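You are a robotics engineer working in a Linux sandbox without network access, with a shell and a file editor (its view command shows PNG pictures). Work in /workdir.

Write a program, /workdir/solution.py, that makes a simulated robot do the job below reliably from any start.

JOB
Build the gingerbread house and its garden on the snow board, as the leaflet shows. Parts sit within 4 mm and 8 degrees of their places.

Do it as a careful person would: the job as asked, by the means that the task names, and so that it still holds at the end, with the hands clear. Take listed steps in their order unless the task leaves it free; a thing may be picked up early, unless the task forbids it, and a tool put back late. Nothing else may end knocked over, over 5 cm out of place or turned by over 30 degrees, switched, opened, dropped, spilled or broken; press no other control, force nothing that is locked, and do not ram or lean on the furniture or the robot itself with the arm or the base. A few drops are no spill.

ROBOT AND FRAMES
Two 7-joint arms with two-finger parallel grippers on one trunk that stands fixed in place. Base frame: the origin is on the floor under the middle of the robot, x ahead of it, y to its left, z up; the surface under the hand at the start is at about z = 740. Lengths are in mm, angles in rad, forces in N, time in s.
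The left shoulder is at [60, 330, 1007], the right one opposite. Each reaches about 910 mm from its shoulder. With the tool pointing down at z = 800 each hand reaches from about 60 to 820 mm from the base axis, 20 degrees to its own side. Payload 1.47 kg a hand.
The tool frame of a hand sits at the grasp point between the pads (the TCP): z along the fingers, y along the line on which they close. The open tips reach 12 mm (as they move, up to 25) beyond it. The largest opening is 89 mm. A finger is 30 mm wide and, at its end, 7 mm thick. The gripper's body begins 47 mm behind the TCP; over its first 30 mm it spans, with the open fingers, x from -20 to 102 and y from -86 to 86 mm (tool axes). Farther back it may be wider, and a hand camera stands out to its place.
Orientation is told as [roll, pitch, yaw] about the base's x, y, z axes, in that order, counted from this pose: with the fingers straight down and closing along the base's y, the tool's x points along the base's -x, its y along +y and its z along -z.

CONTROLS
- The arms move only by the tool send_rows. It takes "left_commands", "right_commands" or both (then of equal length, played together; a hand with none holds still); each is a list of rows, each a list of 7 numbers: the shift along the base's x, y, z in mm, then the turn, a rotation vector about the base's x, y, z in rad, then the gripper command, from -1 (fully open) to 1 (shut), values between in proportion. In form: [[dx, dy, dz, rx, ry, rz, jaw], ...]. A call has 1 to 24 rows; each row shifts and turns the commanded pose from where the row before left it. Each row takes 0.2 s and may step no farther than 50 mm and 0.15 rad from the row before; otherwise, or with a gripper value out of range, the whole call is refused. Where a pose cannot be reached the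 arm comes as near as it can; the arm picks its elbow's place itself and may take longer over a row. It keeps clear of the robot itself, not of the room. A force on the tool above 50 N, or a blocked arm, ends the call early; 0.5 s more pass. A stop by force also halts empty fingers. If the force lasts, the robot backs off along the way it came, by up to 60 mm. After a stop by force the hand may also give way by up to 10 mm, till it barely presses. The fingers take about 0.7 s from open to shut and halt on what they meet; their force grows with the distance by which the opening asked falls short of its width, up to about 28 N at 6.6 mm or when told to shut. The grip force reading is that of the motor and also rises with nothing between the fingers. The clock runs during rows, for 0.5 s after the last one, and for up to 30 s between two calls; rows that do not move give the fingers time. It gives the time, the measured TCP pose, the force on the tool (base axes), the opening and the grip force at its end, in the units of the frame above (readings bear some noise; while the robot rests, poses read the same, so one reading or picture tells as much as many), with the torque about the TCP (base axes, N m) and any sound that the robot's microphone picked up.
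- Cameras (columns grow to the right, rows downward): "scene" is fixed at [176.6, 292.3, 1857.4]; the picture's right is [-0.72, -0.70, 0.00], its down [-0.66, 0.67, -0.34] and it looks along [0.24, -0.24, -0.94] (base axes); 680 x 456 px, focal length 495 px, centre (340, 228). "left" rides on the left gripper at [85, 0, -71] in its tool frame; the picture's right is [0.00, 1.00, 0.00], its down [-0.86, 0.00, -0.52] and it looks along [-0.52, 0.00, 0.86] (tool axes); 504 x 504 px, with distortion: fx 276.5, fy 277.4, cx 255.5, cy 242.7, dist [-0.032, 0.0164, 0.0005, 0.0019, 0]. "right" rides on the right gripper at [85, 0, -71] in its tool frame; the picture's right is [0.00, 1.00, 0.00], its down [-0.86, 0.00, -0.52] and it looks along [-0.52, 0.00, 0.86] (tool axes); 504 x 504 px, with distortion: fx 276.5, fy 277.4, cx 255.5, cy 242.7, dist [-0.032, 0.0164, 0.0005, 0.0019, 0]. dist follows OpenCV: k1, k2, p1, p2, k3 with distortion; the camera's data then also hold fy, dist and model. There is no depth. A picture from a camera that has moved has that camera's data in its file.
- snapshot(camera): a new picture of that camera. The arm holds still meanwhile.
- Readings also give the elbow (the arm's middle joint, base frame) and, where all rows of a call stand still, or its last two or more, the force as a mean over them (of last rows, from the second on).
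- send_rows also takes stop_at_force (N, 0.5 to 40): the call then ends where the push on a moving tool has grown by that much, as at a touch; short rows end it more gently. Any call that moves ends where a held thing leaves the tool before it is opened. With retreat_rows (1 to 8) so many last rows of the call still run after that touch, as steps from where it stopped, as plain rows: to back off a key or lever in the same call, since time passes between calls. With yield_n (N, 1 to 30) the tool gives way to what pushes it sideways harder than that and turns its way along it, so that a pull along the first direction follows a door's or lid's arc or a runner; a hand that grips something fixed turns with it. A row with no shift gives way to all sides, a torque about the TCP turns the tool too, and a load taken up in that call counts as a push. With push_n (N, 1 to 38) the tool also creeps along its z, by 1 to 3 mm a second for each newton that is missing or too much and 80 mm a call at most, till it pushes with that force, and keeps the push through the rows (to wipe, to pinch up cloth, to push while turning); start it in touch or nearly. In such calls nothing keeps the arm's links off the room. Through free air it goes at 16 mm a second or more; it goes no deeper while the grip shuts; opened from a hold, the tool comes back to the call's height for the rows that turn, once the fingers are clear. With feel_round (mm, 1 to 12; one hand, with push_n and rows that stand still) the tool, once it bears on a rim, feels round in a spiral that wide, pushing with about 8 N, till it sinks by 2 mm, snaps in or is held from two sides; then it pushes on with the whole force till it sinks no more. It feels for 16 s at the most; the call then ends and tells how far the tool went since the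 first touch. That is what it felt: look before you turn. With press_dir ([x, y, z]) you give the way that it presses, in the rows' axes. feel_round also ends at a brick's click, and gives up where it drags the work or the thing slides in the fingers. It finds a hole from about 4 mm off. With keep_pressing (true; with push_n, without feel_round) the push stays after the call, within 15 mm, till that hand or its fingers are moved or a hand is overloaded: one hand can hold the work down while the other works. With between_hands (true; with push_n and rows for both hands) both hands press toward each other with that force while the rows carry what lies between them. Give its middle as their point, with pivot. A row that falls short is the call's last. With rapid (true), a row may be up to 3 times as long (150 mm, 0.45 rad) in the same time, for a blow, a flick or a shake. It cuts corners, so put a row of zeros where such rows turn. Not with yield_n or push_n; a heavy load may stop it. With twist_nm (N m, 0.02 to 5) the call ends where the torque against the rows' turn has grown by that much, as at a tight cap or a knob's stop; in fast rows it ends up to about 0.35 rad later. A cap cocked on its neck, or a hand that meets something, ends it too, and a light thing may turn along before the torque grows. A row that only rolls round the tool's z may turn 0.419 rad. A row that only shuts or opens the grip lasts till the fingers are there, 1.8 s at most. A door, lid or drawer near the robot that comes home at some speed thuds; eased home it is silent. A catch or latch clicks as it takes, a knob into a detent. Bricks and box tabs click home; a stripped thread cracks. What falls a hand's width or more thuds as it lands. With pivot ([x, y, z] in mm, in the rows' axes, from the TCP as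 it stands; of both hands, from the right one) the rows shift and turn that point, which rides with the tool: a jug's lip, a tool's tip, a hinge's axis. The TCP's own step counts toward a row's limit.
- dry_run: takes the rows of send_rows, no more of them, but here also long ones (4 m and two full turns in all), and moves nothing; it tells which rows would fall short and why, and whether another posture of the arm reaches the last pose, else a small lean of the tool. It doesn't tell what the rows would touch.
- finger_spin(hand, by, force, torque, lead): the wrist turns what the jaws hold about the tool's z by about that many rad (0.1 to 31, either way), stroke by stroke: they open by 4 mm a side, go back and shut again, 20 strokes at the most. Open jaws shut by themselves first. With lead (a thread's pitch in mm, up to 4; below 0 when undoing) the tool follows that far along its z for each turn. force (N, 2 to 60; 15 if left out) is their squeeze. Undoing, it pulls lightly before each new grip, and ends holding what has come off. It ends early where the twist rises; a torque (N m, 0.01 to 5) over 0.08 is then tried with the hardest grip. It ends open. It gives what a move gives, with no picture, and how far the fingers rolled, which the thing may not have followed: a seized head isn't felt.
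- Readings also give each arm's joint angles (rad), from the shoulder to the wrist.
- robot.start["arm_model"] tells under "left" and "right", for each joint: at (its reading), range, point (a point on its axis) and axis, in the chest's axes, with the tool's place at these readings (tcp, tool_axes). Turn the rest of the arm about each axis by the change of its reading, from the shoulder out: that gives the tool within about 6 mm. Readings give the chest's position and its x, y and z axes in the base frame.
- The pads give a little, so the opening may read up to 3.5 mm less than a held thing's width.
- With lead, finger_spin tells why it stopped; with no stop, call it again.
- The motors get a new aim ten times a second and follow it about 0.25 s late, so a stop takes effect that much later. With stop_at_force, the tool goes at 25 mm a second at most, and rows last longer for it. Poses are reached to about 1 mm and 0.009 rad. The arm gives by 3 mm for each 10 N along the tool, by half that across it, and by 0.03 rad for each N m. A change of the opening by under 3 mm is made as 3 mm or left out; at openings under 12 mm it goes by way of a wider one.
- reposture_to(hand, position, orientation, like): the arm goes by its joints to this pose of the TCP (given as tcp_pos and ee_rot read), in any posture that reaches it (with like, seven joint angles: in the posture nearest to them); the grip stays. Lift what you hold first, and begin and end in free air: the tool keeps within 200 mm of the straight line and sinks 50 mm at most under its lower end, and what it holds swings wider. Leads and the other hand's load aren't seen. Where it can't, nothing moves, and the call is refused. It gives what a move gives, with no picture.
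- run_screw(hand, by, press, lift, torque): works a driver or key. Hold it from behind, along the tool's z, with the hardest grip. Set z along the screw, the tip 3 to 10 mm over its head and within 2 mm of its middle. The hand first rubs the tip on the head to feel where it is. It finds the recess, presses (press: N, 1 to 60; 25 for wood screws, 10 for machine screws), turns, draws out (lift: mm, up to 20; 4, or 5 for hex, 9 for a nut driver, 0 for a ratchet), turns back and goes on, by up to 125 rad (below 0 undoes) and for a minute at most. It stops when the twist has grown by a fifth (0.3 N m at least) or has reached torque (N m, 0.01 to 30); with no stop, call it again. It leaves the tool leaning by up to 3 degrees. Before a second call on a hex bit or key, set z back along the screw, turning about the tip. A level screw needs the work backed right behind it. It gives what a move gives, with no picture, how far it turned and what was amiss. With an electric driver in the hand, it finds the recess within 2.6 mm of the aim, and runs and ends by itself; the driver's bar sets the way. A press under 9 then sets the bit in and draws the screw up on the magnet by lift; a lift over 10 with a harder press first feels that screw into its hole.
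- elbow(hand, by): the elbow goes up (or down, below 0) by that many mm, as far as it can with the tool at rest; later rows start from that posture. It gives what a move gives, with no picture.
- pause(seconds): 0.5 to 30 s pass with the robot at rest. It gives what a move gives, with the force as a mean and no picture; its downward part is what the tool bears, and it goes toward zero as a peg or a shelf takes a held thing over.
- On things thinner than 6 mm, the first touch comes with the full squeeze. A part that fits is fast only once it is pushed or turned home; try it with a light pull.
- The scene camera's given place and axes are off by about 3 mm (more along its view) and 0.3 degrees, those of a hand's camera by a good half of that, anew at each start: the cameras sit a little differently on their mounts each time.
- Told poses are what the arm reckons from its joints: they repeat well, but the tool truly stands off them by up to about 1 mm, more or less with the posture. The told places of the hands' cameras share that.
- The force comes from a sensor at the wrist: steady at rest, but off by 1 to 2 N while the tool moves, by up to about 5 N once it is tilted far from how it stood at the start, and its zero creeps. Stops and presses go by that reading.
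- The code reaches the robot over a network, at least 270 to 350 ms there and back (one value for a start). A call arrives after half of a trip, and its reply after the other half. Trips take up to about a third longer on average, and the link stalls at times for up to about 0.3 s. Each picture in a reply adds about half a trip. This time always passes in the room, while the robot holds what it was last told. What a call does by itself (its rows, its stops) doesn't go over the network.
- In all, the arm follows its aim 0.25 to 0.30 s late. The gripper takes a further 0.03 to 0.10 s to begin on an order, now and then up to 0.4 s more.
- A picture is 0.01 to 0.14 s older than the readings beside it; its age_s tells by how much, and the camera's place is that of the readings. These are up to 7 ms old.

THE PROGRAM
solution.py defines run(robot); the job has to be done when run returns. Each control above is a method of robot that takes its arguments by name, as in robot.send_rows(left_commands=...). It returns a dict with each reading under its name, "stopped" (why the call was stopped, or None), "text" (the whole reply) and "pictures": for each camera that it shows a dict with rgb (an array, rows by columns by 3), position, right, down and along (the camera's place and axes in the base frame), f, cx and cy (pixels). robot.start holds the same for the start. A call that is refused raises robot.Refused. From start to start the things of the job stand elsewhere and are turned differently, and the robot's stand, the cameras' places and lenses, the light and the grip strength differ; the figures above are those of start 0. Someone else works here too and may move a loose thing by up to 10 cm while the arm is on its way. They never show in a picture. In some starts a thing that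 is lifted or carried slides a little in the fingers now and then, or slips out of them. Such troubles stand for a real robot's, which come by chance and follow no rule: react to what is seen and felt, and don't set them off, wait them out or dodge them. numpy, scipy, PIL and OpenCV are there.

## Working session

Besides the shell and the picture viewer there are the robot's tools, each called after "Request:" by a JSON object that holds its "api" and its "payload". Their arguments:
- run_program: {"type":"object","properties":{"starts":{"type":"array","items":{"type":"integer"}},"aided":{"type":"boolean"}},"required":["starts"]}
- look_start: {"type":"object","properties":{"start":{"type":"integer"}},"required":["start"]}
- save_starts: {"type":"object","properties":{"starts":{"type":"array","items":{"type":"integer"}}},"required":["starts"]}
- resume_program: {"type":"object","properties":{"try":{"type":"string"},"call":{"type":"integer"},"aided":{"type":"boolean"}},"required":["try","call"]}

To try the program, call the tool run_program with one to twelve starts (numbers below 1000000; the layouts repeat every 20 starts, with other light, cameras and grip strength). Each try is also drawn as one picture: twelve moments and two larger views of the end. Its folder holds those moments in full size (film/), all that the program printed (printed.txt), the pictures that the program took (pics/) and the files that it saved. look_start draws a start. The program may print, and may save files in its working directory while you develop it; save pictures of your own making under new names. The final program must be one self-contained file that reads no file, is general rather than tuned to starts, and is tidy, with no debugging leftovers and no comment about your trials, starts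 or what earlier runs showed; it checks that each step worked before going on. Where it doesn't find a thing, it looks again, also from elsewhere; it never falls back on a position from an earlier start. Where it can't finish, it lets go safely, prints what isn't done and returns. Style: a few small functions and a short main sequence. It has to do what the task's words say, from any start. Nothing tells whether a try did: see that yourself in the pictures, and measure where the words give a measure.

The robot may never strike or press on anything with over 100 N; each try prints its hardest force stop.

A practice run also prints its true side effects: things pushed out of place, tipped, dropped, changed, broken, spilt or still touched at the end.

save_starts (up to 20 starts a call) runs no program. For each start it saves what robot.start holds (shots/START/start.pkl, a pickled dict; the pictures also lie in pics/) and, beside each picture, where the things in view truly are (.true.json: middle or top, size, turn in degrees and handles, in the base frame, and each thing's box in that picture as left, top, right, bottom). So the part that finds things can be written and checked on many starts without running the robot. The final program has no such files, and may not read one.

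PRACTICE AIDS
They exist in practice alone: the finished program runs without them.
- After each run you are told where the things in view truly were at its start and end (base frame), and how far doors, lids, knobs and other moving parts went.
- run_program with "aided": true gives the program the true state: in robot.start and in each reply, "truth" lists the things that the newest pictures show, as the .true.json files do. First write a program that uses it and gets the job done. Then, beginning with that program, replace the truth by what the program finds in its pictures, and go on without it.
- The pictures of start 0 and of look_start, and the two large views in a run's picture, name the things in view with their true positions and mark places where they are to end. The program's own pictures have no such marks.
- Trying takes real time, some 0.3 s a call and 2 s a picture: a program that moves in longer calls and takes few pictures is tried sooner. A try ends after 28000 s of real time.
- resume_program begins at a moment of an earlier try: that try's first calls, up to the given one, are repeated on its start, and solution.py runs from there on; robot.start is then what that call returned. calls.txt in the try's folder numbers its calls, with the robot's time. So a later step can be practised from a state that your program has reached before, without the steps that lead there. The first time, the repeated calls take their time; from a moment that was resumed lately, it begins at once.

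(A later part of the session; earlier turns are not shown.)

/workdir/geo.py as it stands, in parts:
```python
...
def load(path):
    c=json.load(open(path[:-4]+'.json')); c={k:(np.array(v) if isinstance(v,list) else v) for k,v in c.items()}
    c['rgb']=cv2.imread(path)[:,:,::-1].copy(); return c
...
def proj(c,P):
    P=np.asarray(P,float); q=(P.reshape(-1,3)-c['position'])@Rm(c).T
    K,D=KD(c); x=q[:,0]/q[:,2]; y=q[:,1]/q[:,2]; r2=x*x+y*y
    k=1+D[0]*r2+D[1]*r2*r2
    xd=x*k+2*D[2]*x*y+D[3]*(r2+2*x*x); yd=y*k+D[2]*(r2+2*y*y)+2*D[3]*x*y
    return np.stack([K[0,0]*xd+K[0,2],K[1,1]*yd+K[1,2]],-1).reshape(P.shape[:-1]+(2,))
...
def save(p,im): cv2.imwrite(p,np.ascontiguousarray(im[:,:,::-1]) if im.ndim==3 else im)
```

View /workdir/tmp/a.png

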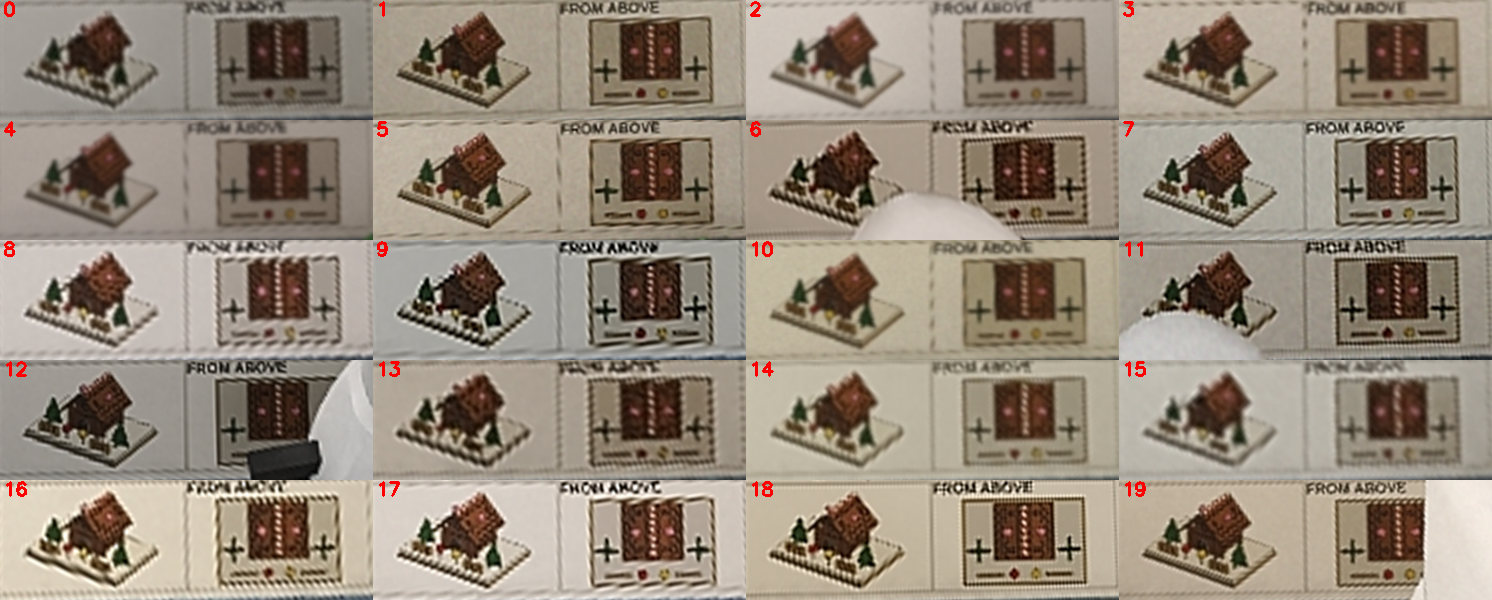

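```bash
cd /workdir
cat > m3.py <<'E'
from geo import *
import collections
def T(t):
    y=np.radians(t['yaw']); return np.array(t['centre']),np.array([np.cos(y),np.sin(y),0]),np.array([-np.sin(y),np.cos(y),0])
cols=dict(table=(0,100,255),board=(0,0,0),roof=(140,60,0),pink=(255,120,200),wood=(220,170,90),red=(255,0,0),yellow=(200,200,0),green=(0,160,0),door=(80,0,80),fence=(255,130,0),gable=(90,30,30),finger=(0,255,255))
S=collections.defaultdict(list)
for s in range(20):
  for h in ('left','right'):
    c=load(f'shots/{s}/pics/000_{h}.png'); th=json.load(open(f'shots/{s}/pics/000_{h}.true.json'))['things']
    im=cv2.GaussianBlur(c['rgb'].astype(np.float32),(0,0),.8); loc=collections.defaultdict(list)
    def add(n,P):
        u,v=proj(c,np.array(P,float))
        if 3<u<500 and 3<v<280: loc[n].append(im[int(round(v)),int(round(u))])
    for t in th:
        o,ex,ey=T(t); n=t['name']
        if n=='snow board':
            for x in (-120,0,120): add('board',o+x*ex+25*ey+[0,0,10])
        if n=='roof panel':
            add('pink',o+[0,0,12])
            for x in (-25,25,-60,60): add('roof',o+x*ex+15*ey+[0,0,-5])
        if 'lollipop' in n: add(n.split()[0],o+16*np.array(-ey)*np.sin(np.radians(t['tilt']))*1+[0,0,3])
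        if 'door' in n:
            add('door',o+[0,0,27]); add('wood',o+50*ex-40*ey+[0,0,-19]); add('wood',o+50*ex+40*ey+[0,0,-19])
        if 'fence' in n: add('fence',o+8*ex+[0,0,15])
        if 'upper' in n: add('green',o+[0,0,18])
        if 'gable' in n: add('gable',o+[0,0,62])
    loc['finger']=[im[340,115],im[340,395]]
    a=im[:280].reshape(-1,3); b=a[(a[:,2]>a[:,0]*1.12)]; loc['table']=list(b[np.random.randint(len(b),size=12)])
    tb=np.median(b,0)
    for n,v in loc.items():
        for p in v: S[n].append((*p,*tb))
img=np.full((700,1400,3),255,np.uint8)
for n,v in S.items():
    v=np.array(v)+6; l=np.log(v[:,:3]); t=np.log(v[:,3:])
    a,b=l[:,0]-l[:,1],l[:,2]-l[:,1]
    print(n,len(v),'R/G',np.percentile(a,[5,50,95]).round(2),'B/G',np.percentile(b,[5,50,95]).round(2),'max',np.percentile(v[:,:3].max(1),[5,50,95]).round(0),'rel',np.percentile(v[:,:3].max(1)/v[:,3:].max(1),[5,50,95]).round(2))
    for k,(A,B) in enumerate(((a,b),(a-(t[:,0]-t[:,1])-.25,b-(t[:,2]-t[:,1])+.17))):
        for x,y in zip(A,B): cv2.circle(img,(int(k*700+250+x*250),int(180-y*250)),2,cols[n],-1)
for k in (0,1):
    for g in np.arange(-2,2,.5): cv2.line(img,(int(k*700+250+g*250),0),(int(k*700+250+g*250),700),(0,0,0) if g==0 else (200,200,200)) if g>=-1 else 0; cv2.line(img,(0,int(180-g*250)),(1400,int(180-g*250)),(0,0,0) if g==0 else (200,200,200))
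save('tmp/a.png',img)
E
python3 m3.py
```

```text
board 89 R/G [-0.04  0.02  0.05] B/G [-0.07 -0.03  0.01] max [196. 220. 253.] rel [1.27 1.4  1.69]
roof 134 R/G [0.36 0.45 0.53] B/G [-0.57 -0.47 -0.37] max [121. 149. 180.] rel [0.82 0.97 1.09]
red 18 R/G [0.73 1.   1.31] B/G [-0.17 -0.08 -0.  ] max [153. 190. 214.] rel [1.06 1.18 1.44]
finger 80 R/G [-0.07  0.04  0.08] B/G [-0.14 -0.05  0.01] max [23. 32. 48.] rel [0.16 0.21 0.31]
table 480 R/G [-0.28 -0.17 -0.09] B/G [0.04 0.09 0.18] max [106. 154. 195.] rel [0.72 1.   1.19]
door 26 R/G [0.1  0.3  0.49] B/G [-0.35 -0.15  0.04] max [ 51.  80. 116.] rel [0.36 0.55 0.75]
wood 46 R/G [0.1  0.2  0.36] B/G [-0.6  -0.42 -0.25] max [134. 172. 210.] rel [0.92 1.16 1.41]
fence 39 R/G [0.13 0.23 0.3 ] B/G [-0.68 -0.57 -0.43] max [145. 170. 205.] rel [0.97 1.14 1.36]
green 23 R/G [-0.64 -0.54 -0.49] B/G [-0.9  -0.78 -0.68] max [ 58.  75. 117.] rel [0.4  0.52 0.68]
pink 31 R/G [0.22 0.29 0.39] B/G [-0.02  0.05  0.12] max [170. 204. 251.] rel [1.03 1.34 1.58]
yellow 17 R/G [0.05 0.11 0.15] B/G [-1.14 -0.95 -0.69] max [175. 206. 240.] rel [1.17 1.34 1.5 ]
gable 4 R/G [0.42 0.49 0.54] B/G [-0.51 -0.49 -0.43] max [ 99. 109. 135.] rel [0.66 0.74 0.83]
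```

View /workdir/tmp/a.png

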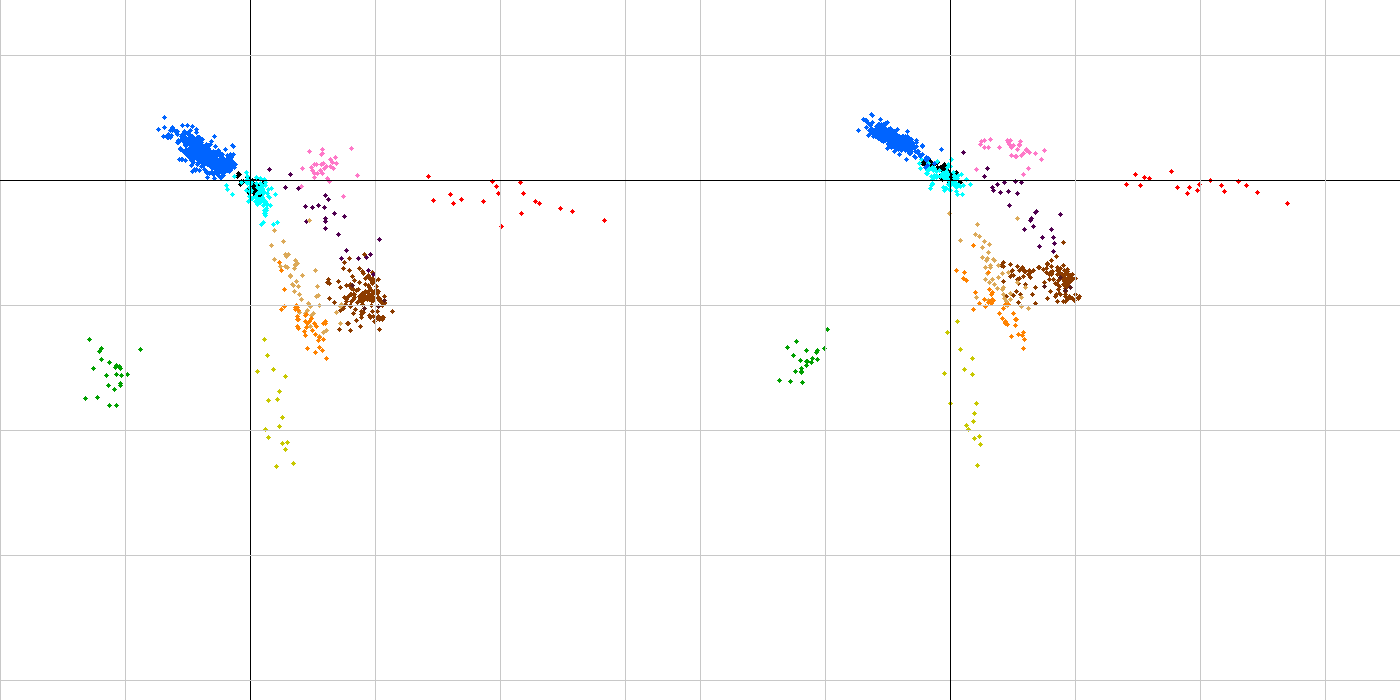

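```bash
cd /workdir; mkdir -p src; cat > src/a_geometry.py <<'E'
"""Builds the gingerbread house and its garden on the snow board, in the leaflet's order.

Poses are 4x4 matrices in the base frame (mm).  Every thing has a small solid model.  It is
first found by its colours and then measured by fitting its outline to a hand camera's picture.
"""
import cv2
import numpy as np
from scipy.spatial.transform import Rotation

# ---------------------------------------------------------------- poses

inv = np.linalg.inv
DOWN = np.diag([-1.0, 1.0, -1.0, 1.0])


def at(x=0.0, y=0.0, z=0.0, roll=0.0, pitch=0.0, yaw=0.0):
    """A pose from a place and three angles in degrees."""
    pose = np.eye(4)
    pose[:3, :3] = Rotation.from_euler("xyz", [roll, pitch, yaw], degrees=True).as_matrix()
    pose[:3, 3] = x, y, z
    return pose


def from_vector(v):
    """A pose from a shift and a rotation vector."""
    pose = at(*v[:3])
    pose[:3, :3] = Rotation.from_rotvec(v[3:]).as_matrix()
    return pose


def between(a, b):
    """The shift and the rotation vector, in base axes, that lead from pose a to pose b."""
    turn = Rotation.from_matrix(b[:3, :3] @ a[:3, :3].T).as_rotvec()
    return np.r_[b[:3, 3] - a[:3, 3], turn]


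def apart(a, b):
    """How far two poses differ, in mm and in degrees."""
    v = between(a, b)
    return np.linalg.norm(v[:3]), np.degrees(np.linalg.norm(v[3:]))


def carry(pose, points):
    return np.asarray(points, float) @ pose[:3, :3].T + pose[:3, 3]


def lifted(pose, height):
    return at(z=height) @ pose


def heading(pose):
    return np.degrees(np.arctan2(pose[1, 0], pose[0, 0]))


def level(pose, z):
    """The same place and heading, standing upright at height z."""
    return at(*pose[:2, 3], z, yaw=heading(pose))


# ---------------------------------------------------------------- solid models

class Solid:
    """A union of prisms of one colour: its faces, and points along its edges."""

    def __init__(self, colour, *prisms, spacing=2.0):
        self.colour, self.faces, edges = colour, [], []
        for rings, low, high, frame in prisms:
            caps = [[carry(frame, np.c_[r, np.full(len(r), h)]) for r in rings] for h in (low, high)]
            self.faces += caps if high > low else caps[:1]
            for a, b in zip(*caps):
                a2, b2 = np.roll(a, -1, 0), np.roll(b, -1, 0)
                edges += zip(a, a2)
                if high > low:
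                    edges += [*zip(b, b2), *zip(a, b)]
                    self.faces += [[np.array(quad)] for quad in zip(a, a2, b2, b)]
        points, tangents = [], []
        for a, b in edges:
            length = np.linalg.norm(b - a)
            count = max(1, int(length / spacing))
            points += [a + (b - a) * (i + 0.5) / count for i in range(count)]
            tangents += [(b - a) / length] * count
        self.points, self.tangents = np.array(points), np.array(tangents)


def rectangle(width, depth, x=0.0, y=0.0):
    return np.array([[-1, -1], [1, -1], [1, 1], [-1, 1]]) * [width / 2, depth / 2] + [x, y]


def circle(radius, x=0.0, y=0.0, sides=16):
    angles = np.arange(sides) * 2 * np.pi / sides
    return np.c_[np.cos(angles), np.sin(angles)] * radius + [x, y]


def slab(rings, low, high, frame=at()):
    return rings, low, high, frame


def plate(colour, half):
    """A standing biscuit from the right half of its outline: x along it, y through it, z up."""
    half = np.array(half, float)
    other = half[::-1][half[::-1, 0] > 0] * [-1, 1]
    solid = Solid(colour, slab([np.r_[half, other]], -3, 3, at(roll=90)))
    solid.outline = np.r_[half, other]
    return solid


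TABLE_Z, BOARD_Z, RACK_FLOOR_Z, RACK_Z = 740.0, 760.0, 747.0, 758.0
SLOT, SLOT_DEPTH = 7.6, 13.0

GABLE = plate("ginger", [(58, 0), (60, 2), (60, 74.5), (49.3, 85), (47, 82), (47, 41), (39, 41), (39, 82),
                         (36.5, 85), (36.5, 98), (31, 103.5), (35, 109), (35.5, 115), (30, 120.5),
                         (25, 120), (19.5, 115), (0, 134.5)])
WALL = plate("ginger", [(38.7, 0), (41.2, 2.5), (41.2, 30), (48.8, 30), (48.8, 2.5), (51.3, 0), (62, 0), (62, 60)])
DOOR = plate("chocolate", [(14, 0), (16, 2), (16, 44), (14.8, 50.1), (11.3, 55.3), (6.1, 58.8), (0, 60)])
LOWER_TREE = plate("green", [(21.8, 0), (21.8, 13), (28.8, 13), (18, 32), (22.5, 32), (12, 55), (6.3, 55),
                             (3.8, 52.5), (3.8, 33.5)])
UPPER_TREE = plate("green", [(3.8, 21), (3.8, 3), (6.3, 0), (28.8, 0), (18.5, 19), (22.5, 19), (12.5, 39.5),
                             (15.5, 39.5), (0, 68)])
FENCE = plate("wood", [(30, 0), (32, 2), (32, 36), (24, 44), (16, 36), (8, 44), (0, 36)])
ROOF = Solid("ginger", slab([rectangle(140, 100), *(rectangle(11, 17.5, x, 13.5) for x in (-45, 45))], 0, 6))
STICK = Solid("striped", slab([circle(6)], -65, 65, at(pitch=90)))
BOARD_SLOTS = [(121.6, 0, -22), (121.6, 0, 68), (33.6, 0, -35), (45.2, -113, -22), (45.2, 113, -22),
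               (65.6, -85.5, -82), (65.6, 85.5, -82)]
BOARD = Solid("snow", slab([rectangle(298, 202), *(rectangle(w, SLOT, x, y) for w, x, y in BOARD_SLOTS),
                            circle(3, -27, -80, 8), circle(3, 27, -80, 8)], 0, 0))
GARDEN_RACK = Solid("wood", slab([rectangle(200, 160)], -18, 0), spacing=4)
WALL_RACK = Solid("wood", slab([rectangle(144, 156)], -18, 0), spacing=4)
E
cat > src/b_vision.py <<'E'

# ---------------------------------------------------------------- pictures

HUES = {"blue": (-0.17, 0.09), "neutral": (0.02, -0.03), "ginger": (0.47, -0.47), "wood": (0.22, -0.47),
        "green": (-0.45, -0.7), "red": (0.9, -0.12), "yellow": (0.1, -0.92), "pink": (0.3, 0.05)}


def ramp(value, low, high):
    return np.clip((value - low) / (high - low), 0, 1)


def colour_maps(rgb):
    """For each material, how much each pixel looks like it (0 to 1)."""
    smooth = cv2.GaussianBlur(rgb, (0, 0), 0.7) + 6
    red, blue = (np.log(smooth[..., i] / smooth[..., 1]) for i in (0, 2))
    gaps = np.array([np.hypot(red - r, blue - b) for r, b in HUES.values()])
    odds = np.exp((gaps.min(0) - gaps) / 0.035)
    value, pale = smooth.max(2), smooth.min(2)
    maps = dict(zip(HUES, odds / odds.sum(0) * ramp(value, 25, 45)))
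    maps["white"] = maps["neutral"] * ramp(value, 85, 125)
    maps["black"] = ramp(value, 85, 50) * ramp(np.abs(red - blue), 0.35, 0.2)
    maps["snow"] = maps["white"] * ramp(pale / cv2.dilate(pale, np.ones((11, 11))), 0.65, 0.87)
    maps["striped"] = maps["white"] + maps["red"] + maps["pink"]
    maps["chocolate"] = ramp(red, 0.12, 0.22) * ramp(value, 135, 105) * ramp(red + blue, -0.2, -0.08)
    maps["baked"] = maps["ginger"] + maps["wood"]
    return {name: m.astype(np.float32) for name, m in maps.items()}


def sample(image, uv):
    """The image's values at pixel places; 0 outside of it."""
    flat = np.asarray(uv, np.float32).reshape(len(uv), -1, 2)
    values = cv2.remap(image, flat[..., 0], flat[..., 1], cv2.INTER_LINEAR)
    return values.reshape(np.shape(uv)[:-1] + image.shape[2:])


class View:
    """A picture without distortion, with its camera's pose and its colour maps."""

    def __init__(self, picture, mount=at()):
        f = picture["f"]
        self.lens = np.array([[f, 0, picture["cx"]], [0, picture.get("fy", f), picture["cy"]], [0, 0, 1]])
        rgb = np.asarray(picture["rgb"], np.float32)
        grid = cv2.initUndistortRectifyMap(self.lens, np.array(picture.get("dist", [0.0] * 5), float), None,
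                                           self.lens, rgb.shape[1::-1], cv2.CV_32FC1)
        self.rgb = cv2.remap(rgb, *grid, cv2.INTER_CUBIC, borderMode=cv2.BORDER_REPLICATE).clip(0, 255)
        self.maps = colour_maps(self.rgb)
        axes = np.array([picture["right"], picture["down"], picture["along"]]).T
        self.pose = from_vector(np.r_[picture["position"], Rotation.from_matrix(axes).as_rotvec()]) @ mount

    def project(self, points):
        seen = carry(inv(self.pose), points) @ self.lens.T
        return seen[..., :2] / np.maximum(seen[..., 2:], 1.0)

    def cover(self, things, scale=1):
        """A mask of the pixels that the (solid, pose) pairs fill."""
        mask = np.zeros(np.array(self.rgb.shape[:2]) * scale, np.uint8)
        for solid, pose in things:
            to_camera = inv(self.pose) @ pose
            for face in solid.faces:
                rings = [carry(to_camera, ring) @ self.lens.T for ring in face]
                if rings[0][:, 2].min() > 5:
                    corners = [((r[:, :2] / r[:, 2:] + 0.5) * scale - 0.5) * 16 for r in rings]
                    cv2.fillPoly(mask, [c.round().astype(np.int32) for c in corners], 1, shift=4)
        return mask


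def outline(view, solid, pose, hidden):
    """The model's edge points on its visible outline, their pixels and outward normals."""
    world = carry(pose, solid.points)
    uv = view.project(world)
    along = view.project(world + 0.5 * solid.tangents @ pose[:3, :3].T) - uv
    length = np.linalg.norm(along, axis=1, keepdims=True) + 1e-9
    normals = along[:, ::-1] * [1, -1] / length
    filled = view.cover([(solid, pose)], 3).astype(np.float32)
    side = [sample(filled, (uv + s * normals) * 3 + 1) for s in (-0.9, 0.9)]
    inside = (uv > 8).all(1) & (uv < np.array(view.rgb.shape[1::-1]) - 9).all(1)
    keep = inside & (np.abs(side[0] - side[1]) > 0.8) & (length[:, 0] > 0.05) & (sample(hidden, uv) == 0)
    return solid.points[keep], uv[keep], (normals * np.sign(side[0] - side[1])[:, None])[keep]


def edge_offsets(view, colour, uv, normals, reach):
    """How far along each normal the colour ends, and whether it clearly does."""
    steps = np.arange(-reach - 3, reach + 3.1, 0.5)
    line = uv[:, None] + normals[:, None] * steps[:, None]
    kernel = np.array([[1, 1, 1, 1, 1, 0, 0, 0, -1, -1, -1, -1, -1]], np.float32) / 5
    drop = cv2.filter2D(sample(view.maps[colour], line), -1, kernel)[:, 6:-6]
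    best = np.argmax(drop - 0.25 * np.abs(steps[6:-6]) / reach, axis=1)
    offsets, span = steps[6:-6][best], np.arange(-2.5, 2.6, 0.5)
    clear = drop[np.arange(len(uv)), best] > 0.4
    for _ in range(2):
        rgb = sample(view.rgb, uv[:, None] + normals[:, None] * (offsets[:, None] + span)[..., None])
        contrast = rgb[:, 0] - rgb[:, -1]
        share = ((rgb - rgb[:, -1:]) * contrast[:, None]).sum(2) / ((contrast ** 2).sum(1)[:, None] + 1)
        offsets = offsets + np.clip((share[:, 1:-1].sum(1) + 0.5) * 0.5 - 2.5, -1, 1)
    return offsets, clear & (np.linalg.norm(contrast, axis=1) > 12)


def fit(views, solid, pose, slack, reach=8, hidden_by=(), frame=None):
    """Fits a solid's outline to pictures.

    slack holds how far the pose may be off along (mm) and about (degrees) the axes of frame.
    Gives the pose, and the share of the outline that the pictures confirm.
    """
    frame = pose if frame is None else frame
    local = inv(frame) @ pose
    slack = np.r_[slack[:3], np.radians(slack[3:]), 0.3] + 1e-9
    hidden = [cv2.dilate(v.cover(hidden_by), np.ones((7, 7))).astype(np.float32) for v in views]
    state, share = np.zeros(7), 0.0
    for span in (reach, reach, max(3, reach // 2), 3, 2):
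        pose, rows, offsets, total = frame @ from_vector(state[:6]) @ local, [], [], 0
        for view, mask in zip(views, hidden):
            points, uv, normals = outline(view, solid, pose, mask)
            if len(points):
                found, clear = edge_offsets(view, solid.colour, uv, normals, span)
                moved = [view.project(carry(frame @ from_vector(state[:6] + d) @ local, points))
                         for d in np.eye(6) * 1e-4]
                slopes = [((m - uv) * normals).sum(1) / 1e-4 for m in moved]
                rows.append(np.c_[np.transpose(slopes), np.ones(len(uv))][clear])
                offsets.append(found[clear] - state[6])
                total += len(points)
        if sum(map(len, offsets)) < 8:
            return pose, 0.0
        rows, offsets, step = np.vstack(rows) * slack, np.concatenate(offsets), np.zeros(7)
        for width in np.geomspace(span, max(0.35, span / 8), 8):
            weights = 4 / width ** 2 / (1 + ((offsets - rows @ step) / width) ** 2) ** 2 * NOISE
            step = np.linalg.solve(rows.T * weights @ rows + np.eye(7), rows.T * weights @ offsets - state / slack)
        state += step * slack
        share = (np.abs(offsets - rows @ step) < 1).sum() / total
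    fit.state, fit.total = state, total
    return frame @ from_vector(state[:6]) @ local, share
NOISE = 0.1
E
cat > dev.py <<'E'
import glob,json,os,pickle,sys,time
import numpy as np, cv2
np.set_printoptions(precision=2,suppress=True,linewidth=170)
exec('\n'.join(open(f).read() for f in sorted(glob.glob('/workdir/src/*.py'))))
from geo import load,save
def overlay(view,things,crop=None,k=2):
    im=cv2.resize((255*(view.rgb/255)**.8).astype(np.uint8),None,fx=k,fy=k,interpolation=cv2.INTER_CUBIC)
    z=np.zeros(view.rgb.shape[:2],np.float32)
    for solid,pose,*hid in things:
        h=cv2.dilate(view.cover(hid[0]),np.ones((7,7))).astype(np.float32) if hid else z
        p,uv,n=outline(view,solid,pose,h)
        if not len(p): continue
        o,c=edge_offsets(view,solid.colour,uv,n,2)
        for q,a,b in zip(uv,o,c):
            cv2.circle(im,tuple((((q+.5)*k-.5)*16).round().astype(int)),14,(0,255,0) if b and abs(a)<1 else (255,0,255),-1,cv2.LINE_AA,4)
    if crop: im=im[crop[1]*k:crop[3]*k,crop[0]*k:crop[2]*k]
    return im[::-1,::-1].copy()
def tile(ims,cols,out='tmp/a.png'):
    ims=list(ims)
    while len(ims)%cols: ims.append(ims[0]*0)
    save(out,np.vstack([np.hstack(ims[i:i+cols]) for i in range(0,len(ims),cols)]))
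def vec(p): return np.r_[p[:3,3],Rotation.from_matrix(p[:3,:3]).as_euler('xyz',degrees=True)]
E
cat > t1.py <<'E'
from dev import *
ims=[]
for n in ('003','006','008','011','013'):
    v=View(load(f'runs/004_start0/pics/{n}_right.png')); t=time.time()
    p,s=fit([v],BOARD,at(415,99,760,yaw=-92),[3,3,3,.3,.3,2])
    print(n,vec(p),round(s,2),fit.state[6].round(2),fit.total,round(time.time()-t,2))
    # per-edge residuals in mm
    pts,uv,nr=outline(v,BOARD,p,np.zeros((504,504),np.float32)); o,c=edge_offsets(v,'snow',uv,nr,3)
    ray=np.c_[uv+nr*o[:,None],np.ones(len(uv))]@inv(v.lens).T; M=inv(p)@v.pose; d=ray@M[:3,:3].T; h=M[:3,3]-d*(M[2,3]/d[:,2])[:,None]
    out=[]
    for w,x,y,hh in [(*b,SLOT) for b in BOARD_SLOTS]+[(298,0,0,202)]:
        e=[]
        for ax,val in ((0,x-w/2),(0,x+w/2),(1,y-hh/2),(1,y+hh/2)):
            m=c&(abs(pts[:,ax]-val)<.01)&(abs(pts[:,0]-x)<=w/2+.1)&(abs(pts[:,1]-y)<=hh/2+.1)
            e.append(np.median(h[m,ax]) if m.sum()>1 else np.nan)
        out.append('[x%.1f L%.1f y%.1f W%.2f]'%((e[0]+e[1])/2,e[1]-e[0],(e[2]+e[3])/2,e[3]-e[2]))
    for x in (-27,27):
        m=c&(np.hypot(pts[:,0]-x,pts[:,1]+80)<4)
        if m.sum()>5: cen=h[m].mean(0); out.append('(%.1f %.1f d%.2f)'%(*cen[:2],2*np.linalg.norm(h[m]-cen,axis=1).mean()))
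    print('  ',' '.join(out))
    ims.append(overlay(v,[(BOARD,p)],(0,0,504,400),1))
tile(ims,3)
E
python3 t1.py
```

```text
003 [414.86  98.19 759.61  -0.66   0.12 -91.74] 0.76 0.26 1046 0.03
   [x0.0 L121.2 y-21.9 W6.91] [x-0.2 L122.2 y68.7 W7.23] [x-0.1 L33.0 y-35.1 W6.57] [x-113.4 L44.6 y-22.0 W6.91] [x113.5 L45.4 y-21.9 W6.99] [x-85.3 L65.1 y-82.1 W7.35] [x85.3 L65.4 y-82.2 W7.30] [x0.2 L297.5 y-1.4 W201.15] (-27.2 -80.0 d4.77) (27.0 -80.0 d4.83)
006 [415.03  98.96 761.96  -0.37  -0.29 -91.75] 0.72 0.08 656 0.03
   [xnan Lnan y-22.0 W7.60] [xnan Lnan ynan Wnan] [x0.0 L33.0 y-35.0 W7.53] [xnan Lnan y-22.0 W7.58] [xnan Lnan y-22.0 W7.63] [x-84.3 L64.9 y-81.8 W7.64] [x84.0 L64.4 y-81.5 W7.64] [xnan Lnan ynan Wnan] (-26.9 -79.8 d5.36) (26.9 -79.8 d5.35)
008 [415.26 100.7  762.15  -0.13  -0.03 -91.7 ] 0.63 0.06 582 0.02
   [xnan Lnan y-22.0 W7.65] [xnan Lnan ynan Wnan] [x2.2 L33.1 y-34.9 W7.34] [xnan Lnan ynan Wnan] [x114.4 L45.0 y-22.0 W7.66] [xnan Lnan ynan Wnan] [x86.6 L64.7 y-81.7 W7.64] [xnan Lnan ynan Wnan] (-25.8 -79.8 d4.79) (28.0 -79.8 d5.05)
011 [415.27  98.96 761.26  -0.    -0.09 -91.71] 0.78 -0.04 648 0.02
   [x-0.1 L121.2 y-22.0 W7.63] [xnan Lnan y68.0 W7.57] [x0.0 L33.1 y-35.2 W7.40] [xnan Lnan y-22.0 W7.64] [xnan Lnan y-22.0 W7.62] [x-85.0 L65.3 y-82.0 W7.71] [x85.0 L65.3 y-82.0 W7.84] [xnan Lnan ynan Wnan] (-27.0 -80.0 d5.60) (27.0 -80.0 d5.63)
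013 [415.06  98.61 758.26   0.11  -0.16 -91.77] 0.67 0.01 1046 0.03
   [x-0.1 L121.7 y-21.9 W7.36] [x-0.1 L121.4 y68.3 W7.08] [x0.1 L33.3 y-35.0 W7.55] [x-113.5 L45.2 y-22.0 W7.54] [x113.6 L45.1 y-22.0 W7.72] [x-85.6 L65.6 y-82.1 W7.52] [x85.6 L65.4 y-82.1 W7.59] [x0.0 L297.9 y-1.9 W201.34] (-27.1 -80.1 d5.17) (27.1 -80.1 d4.92)
```

```bash
cd /workdir && ls && cat src/a_geometry.py
```

```text
base.py
dev.py
geo.py
kin.py
m1.py
m2.py
m3.py
pics
runs
sheet.py
shots
solution.py
src
start0
survey.py
t1.py
tmp
"""Builds the gingerbread house and its garden on the snow board, in the leaflet's order.

Poses are 4x4 matrices in the base frame (mm).  Every thing has a small solid model.  It is
first found by its colours and then measured by fitting its outline to a hand camera's picture.
"""
import cv2
import numpy as np
from scipy.spatial.transform import Rotation

# ---------------------------------------------------------------- poses

inv = np.linalg.inv
DOWN = np.diag([-1.0, 1.0, -1.0, 1.0])


def at(x=0.0, y=0.0, z=0.0, roll=0.0, pitch=0.0, yaw=0.0):
    """A pose from a place and three angles in degrees."""
    pose = np.eye(4)
    pose[:3, :3] = Rotation.from_euler("xyz", [roll, pitch, yaw], degrees=True).as_matrix()
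    pose[:3, 3] = x, y, z
    return pose


def from_vector(v):
    """A pose from a shift and a rotation vector."""
    pose = at(*v[:3])
    pose[:3, :3] = Rotation.from_rotvec(v[3:]).as_matrix()
    return pose


def between(a, b):
    """The shift and the rotation vector, in base axes, that lead from pose a to pose b."""
    turn = Rotation.from_matrix(b[:3, :3] @ a[:3, :3].T).as_rotvec()
    return np.r_[b[:3, 3] - a[:3, 3], turn]


def apart(a, b):
    """How far two poses differ, in mm and in degrees."""
    v = between(a, b)
    return np.linalg.norm(v[:3]), np.degrees(np.linalg.norm(v[3:]))


def carry(pose, points):
    return np.asarray(points, float) @ pose[:3, :3].T + pose[:3, 3]


def lifted(pose, height):
    return at(z=height) @ pose


def heading(pose):
    return np.degrees(np.arctan2(pose[1, 0], pose[0, 0]))


def level(pose, z):
    """The same place and heading, standing upright at height z."""
    return at(*pose[:2, 3], z, yaw=heading(pose))


# ---------------------------------------------------------------- solid models

class Solid:
    """A union of prisms of one colour: its faces, and points along its edges."""

    def __init__(self, colour, *prisms, spacing=2.0):
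        self.colour, self.faces, edges = colour, [], []
        for rings, low, high, frame in prisms:
            caps = [[carry(frame, np.c_[r, np.full(len(r), h)]) for r in rings] for h in (low, high)]
            self.faces += caps if high > low else caps[:1]
            for a, b in zip(*caps):
                a2, b2 = np.roll(a, -1, 0), np.roll(b, -1, 0)
                edges += zip(a, a2)
                if high > low:
                    edges += [*zip(b, b2), *zip(a, b)]
                    self.faces += [[np.array(quad)] for quad in zip(a, a2, b2, b)]
        points, tangents = [], []
        for a, b in edges:
            length = np.linalg.norm(b - a)
            count = max(1, int(length / spacing))
            points += [a + (b - a) * (i + 0.5) / count for i in range(count)]
            tangents += [(b - a) / length] * count
        self.points, self.tangents = np.array(points), np.array(tangents)


def rectangle(width, depth, x=0.0, y=0.0):
    return np.array([[-1, -1], [1, -1], [1, 1], [-1, 1]]) * [width / 2, depth / 2] + [x, y]


def circle(radius, x=0.0, y=0.0, sides=16):
    angles = np.arange(sides) * 2 * np.pi / sides
    return np.c_[np.cos(angles), np.sin(angles)] * radius + [x, y]


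def slab(rings, low, high, frame=at()):
    return rings, low, high, frame


def plate(colour, half):
    """A standing biscuit from the right half of its outline: x along it, y through it, z up."""
    half = np.array(half, float)
    other = half[::-1][half[::-1, 0] > 0] * [-1, 1]
    solid = Solid(colour, slab([np.r_[half, other]], -3, 3, at(roll=90)))
    solid.outline = np.r_[half, other]
    return solid


TABLE_Z, BOARD_Z, RACK_FLOOR_Z, RACK_Z = 740.0, 760.0, 747.0, 758.0
SLOT, SLOT_DEPTH = 7.6, 13.0

GABLE = plate("ginger", [(58, 0), (60, 2), (60, 74.5), (49.3, 85), (47, 82), (47, 41), (39, 41), (39, 82),
                         (36.5, 85), (36.5, 98), (31, 103.5), (35, 109), (35.5, 115), (30, 120.5),
                         (25, 120), (19.5, 115), (0, 134.5)])
WALL = plate("ginger", [(38.7, 0), (41.2, 2.5), (41.2, 30), (48.8, 30), (48.8, 2.5), (51.3, 0), (62, 0), (62, 60)])
DOOR = plate("chocolate", [(14, 0), (16, 2), (16, 44), (14.8, 50.1), (11.3, 55.3), (6.1, 58.8), (0, 60)])
LOWER_TREE = plate("green", [(21.8, 0), (21.8, 13), (28.8, 13), (18, 32), (22.5, 32), (12, 55), (6.3, 55),
                             (3.8, 52.5), (3.8, 33.5)])
UPPER_TREE = plate("green", [(3.8, 21), (3.8, 3), (6.3, 0), (28.8, 0), (18.5, 19), (22.5, 19), (12.5, 39.5),
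                             (15.5, 39.5), (0, 68)])
FENCE = plate("wood", [(30, 0), (32, 2), (32, 36), (24, 44), (16, 36), (8, 44), (0, 36)])
ROOF = Solid("ginger", slab([rectangle(140, 100), *(rectangle(11, 17.5, x, 13.5) for x in (-45, 45))], 0, 6))
STICK = Solid("striped", slab([circle(6)], -65, 65, at(pitch=90)))
BOARD_SLOTS = [(121.6, 0, -22), (121.6, 0, 68), (33.6, 0, -35), (45.2, -113, -22), (45.2, 113, -22),
               (65.6, -85.5, -82), (65.6, 85.5, -82)]
BOARD = Solid("snow", slab([rectangle(298, 202), *(rectangle(w, SLOT, x, y) for w, x, y in BOARD_SLOTS),
                            circle(3, -27, -80, 8), circle(3, 27, -80, 8)], 0, 0))
GARDEN_RACK = Solid("wood", slab([rectangle(200, 160)], -18, 0), spacing=4)
WALL_RACK = Solid("wood", slab([rectangle(144, 156)], -18, 0), spacing=4)
```

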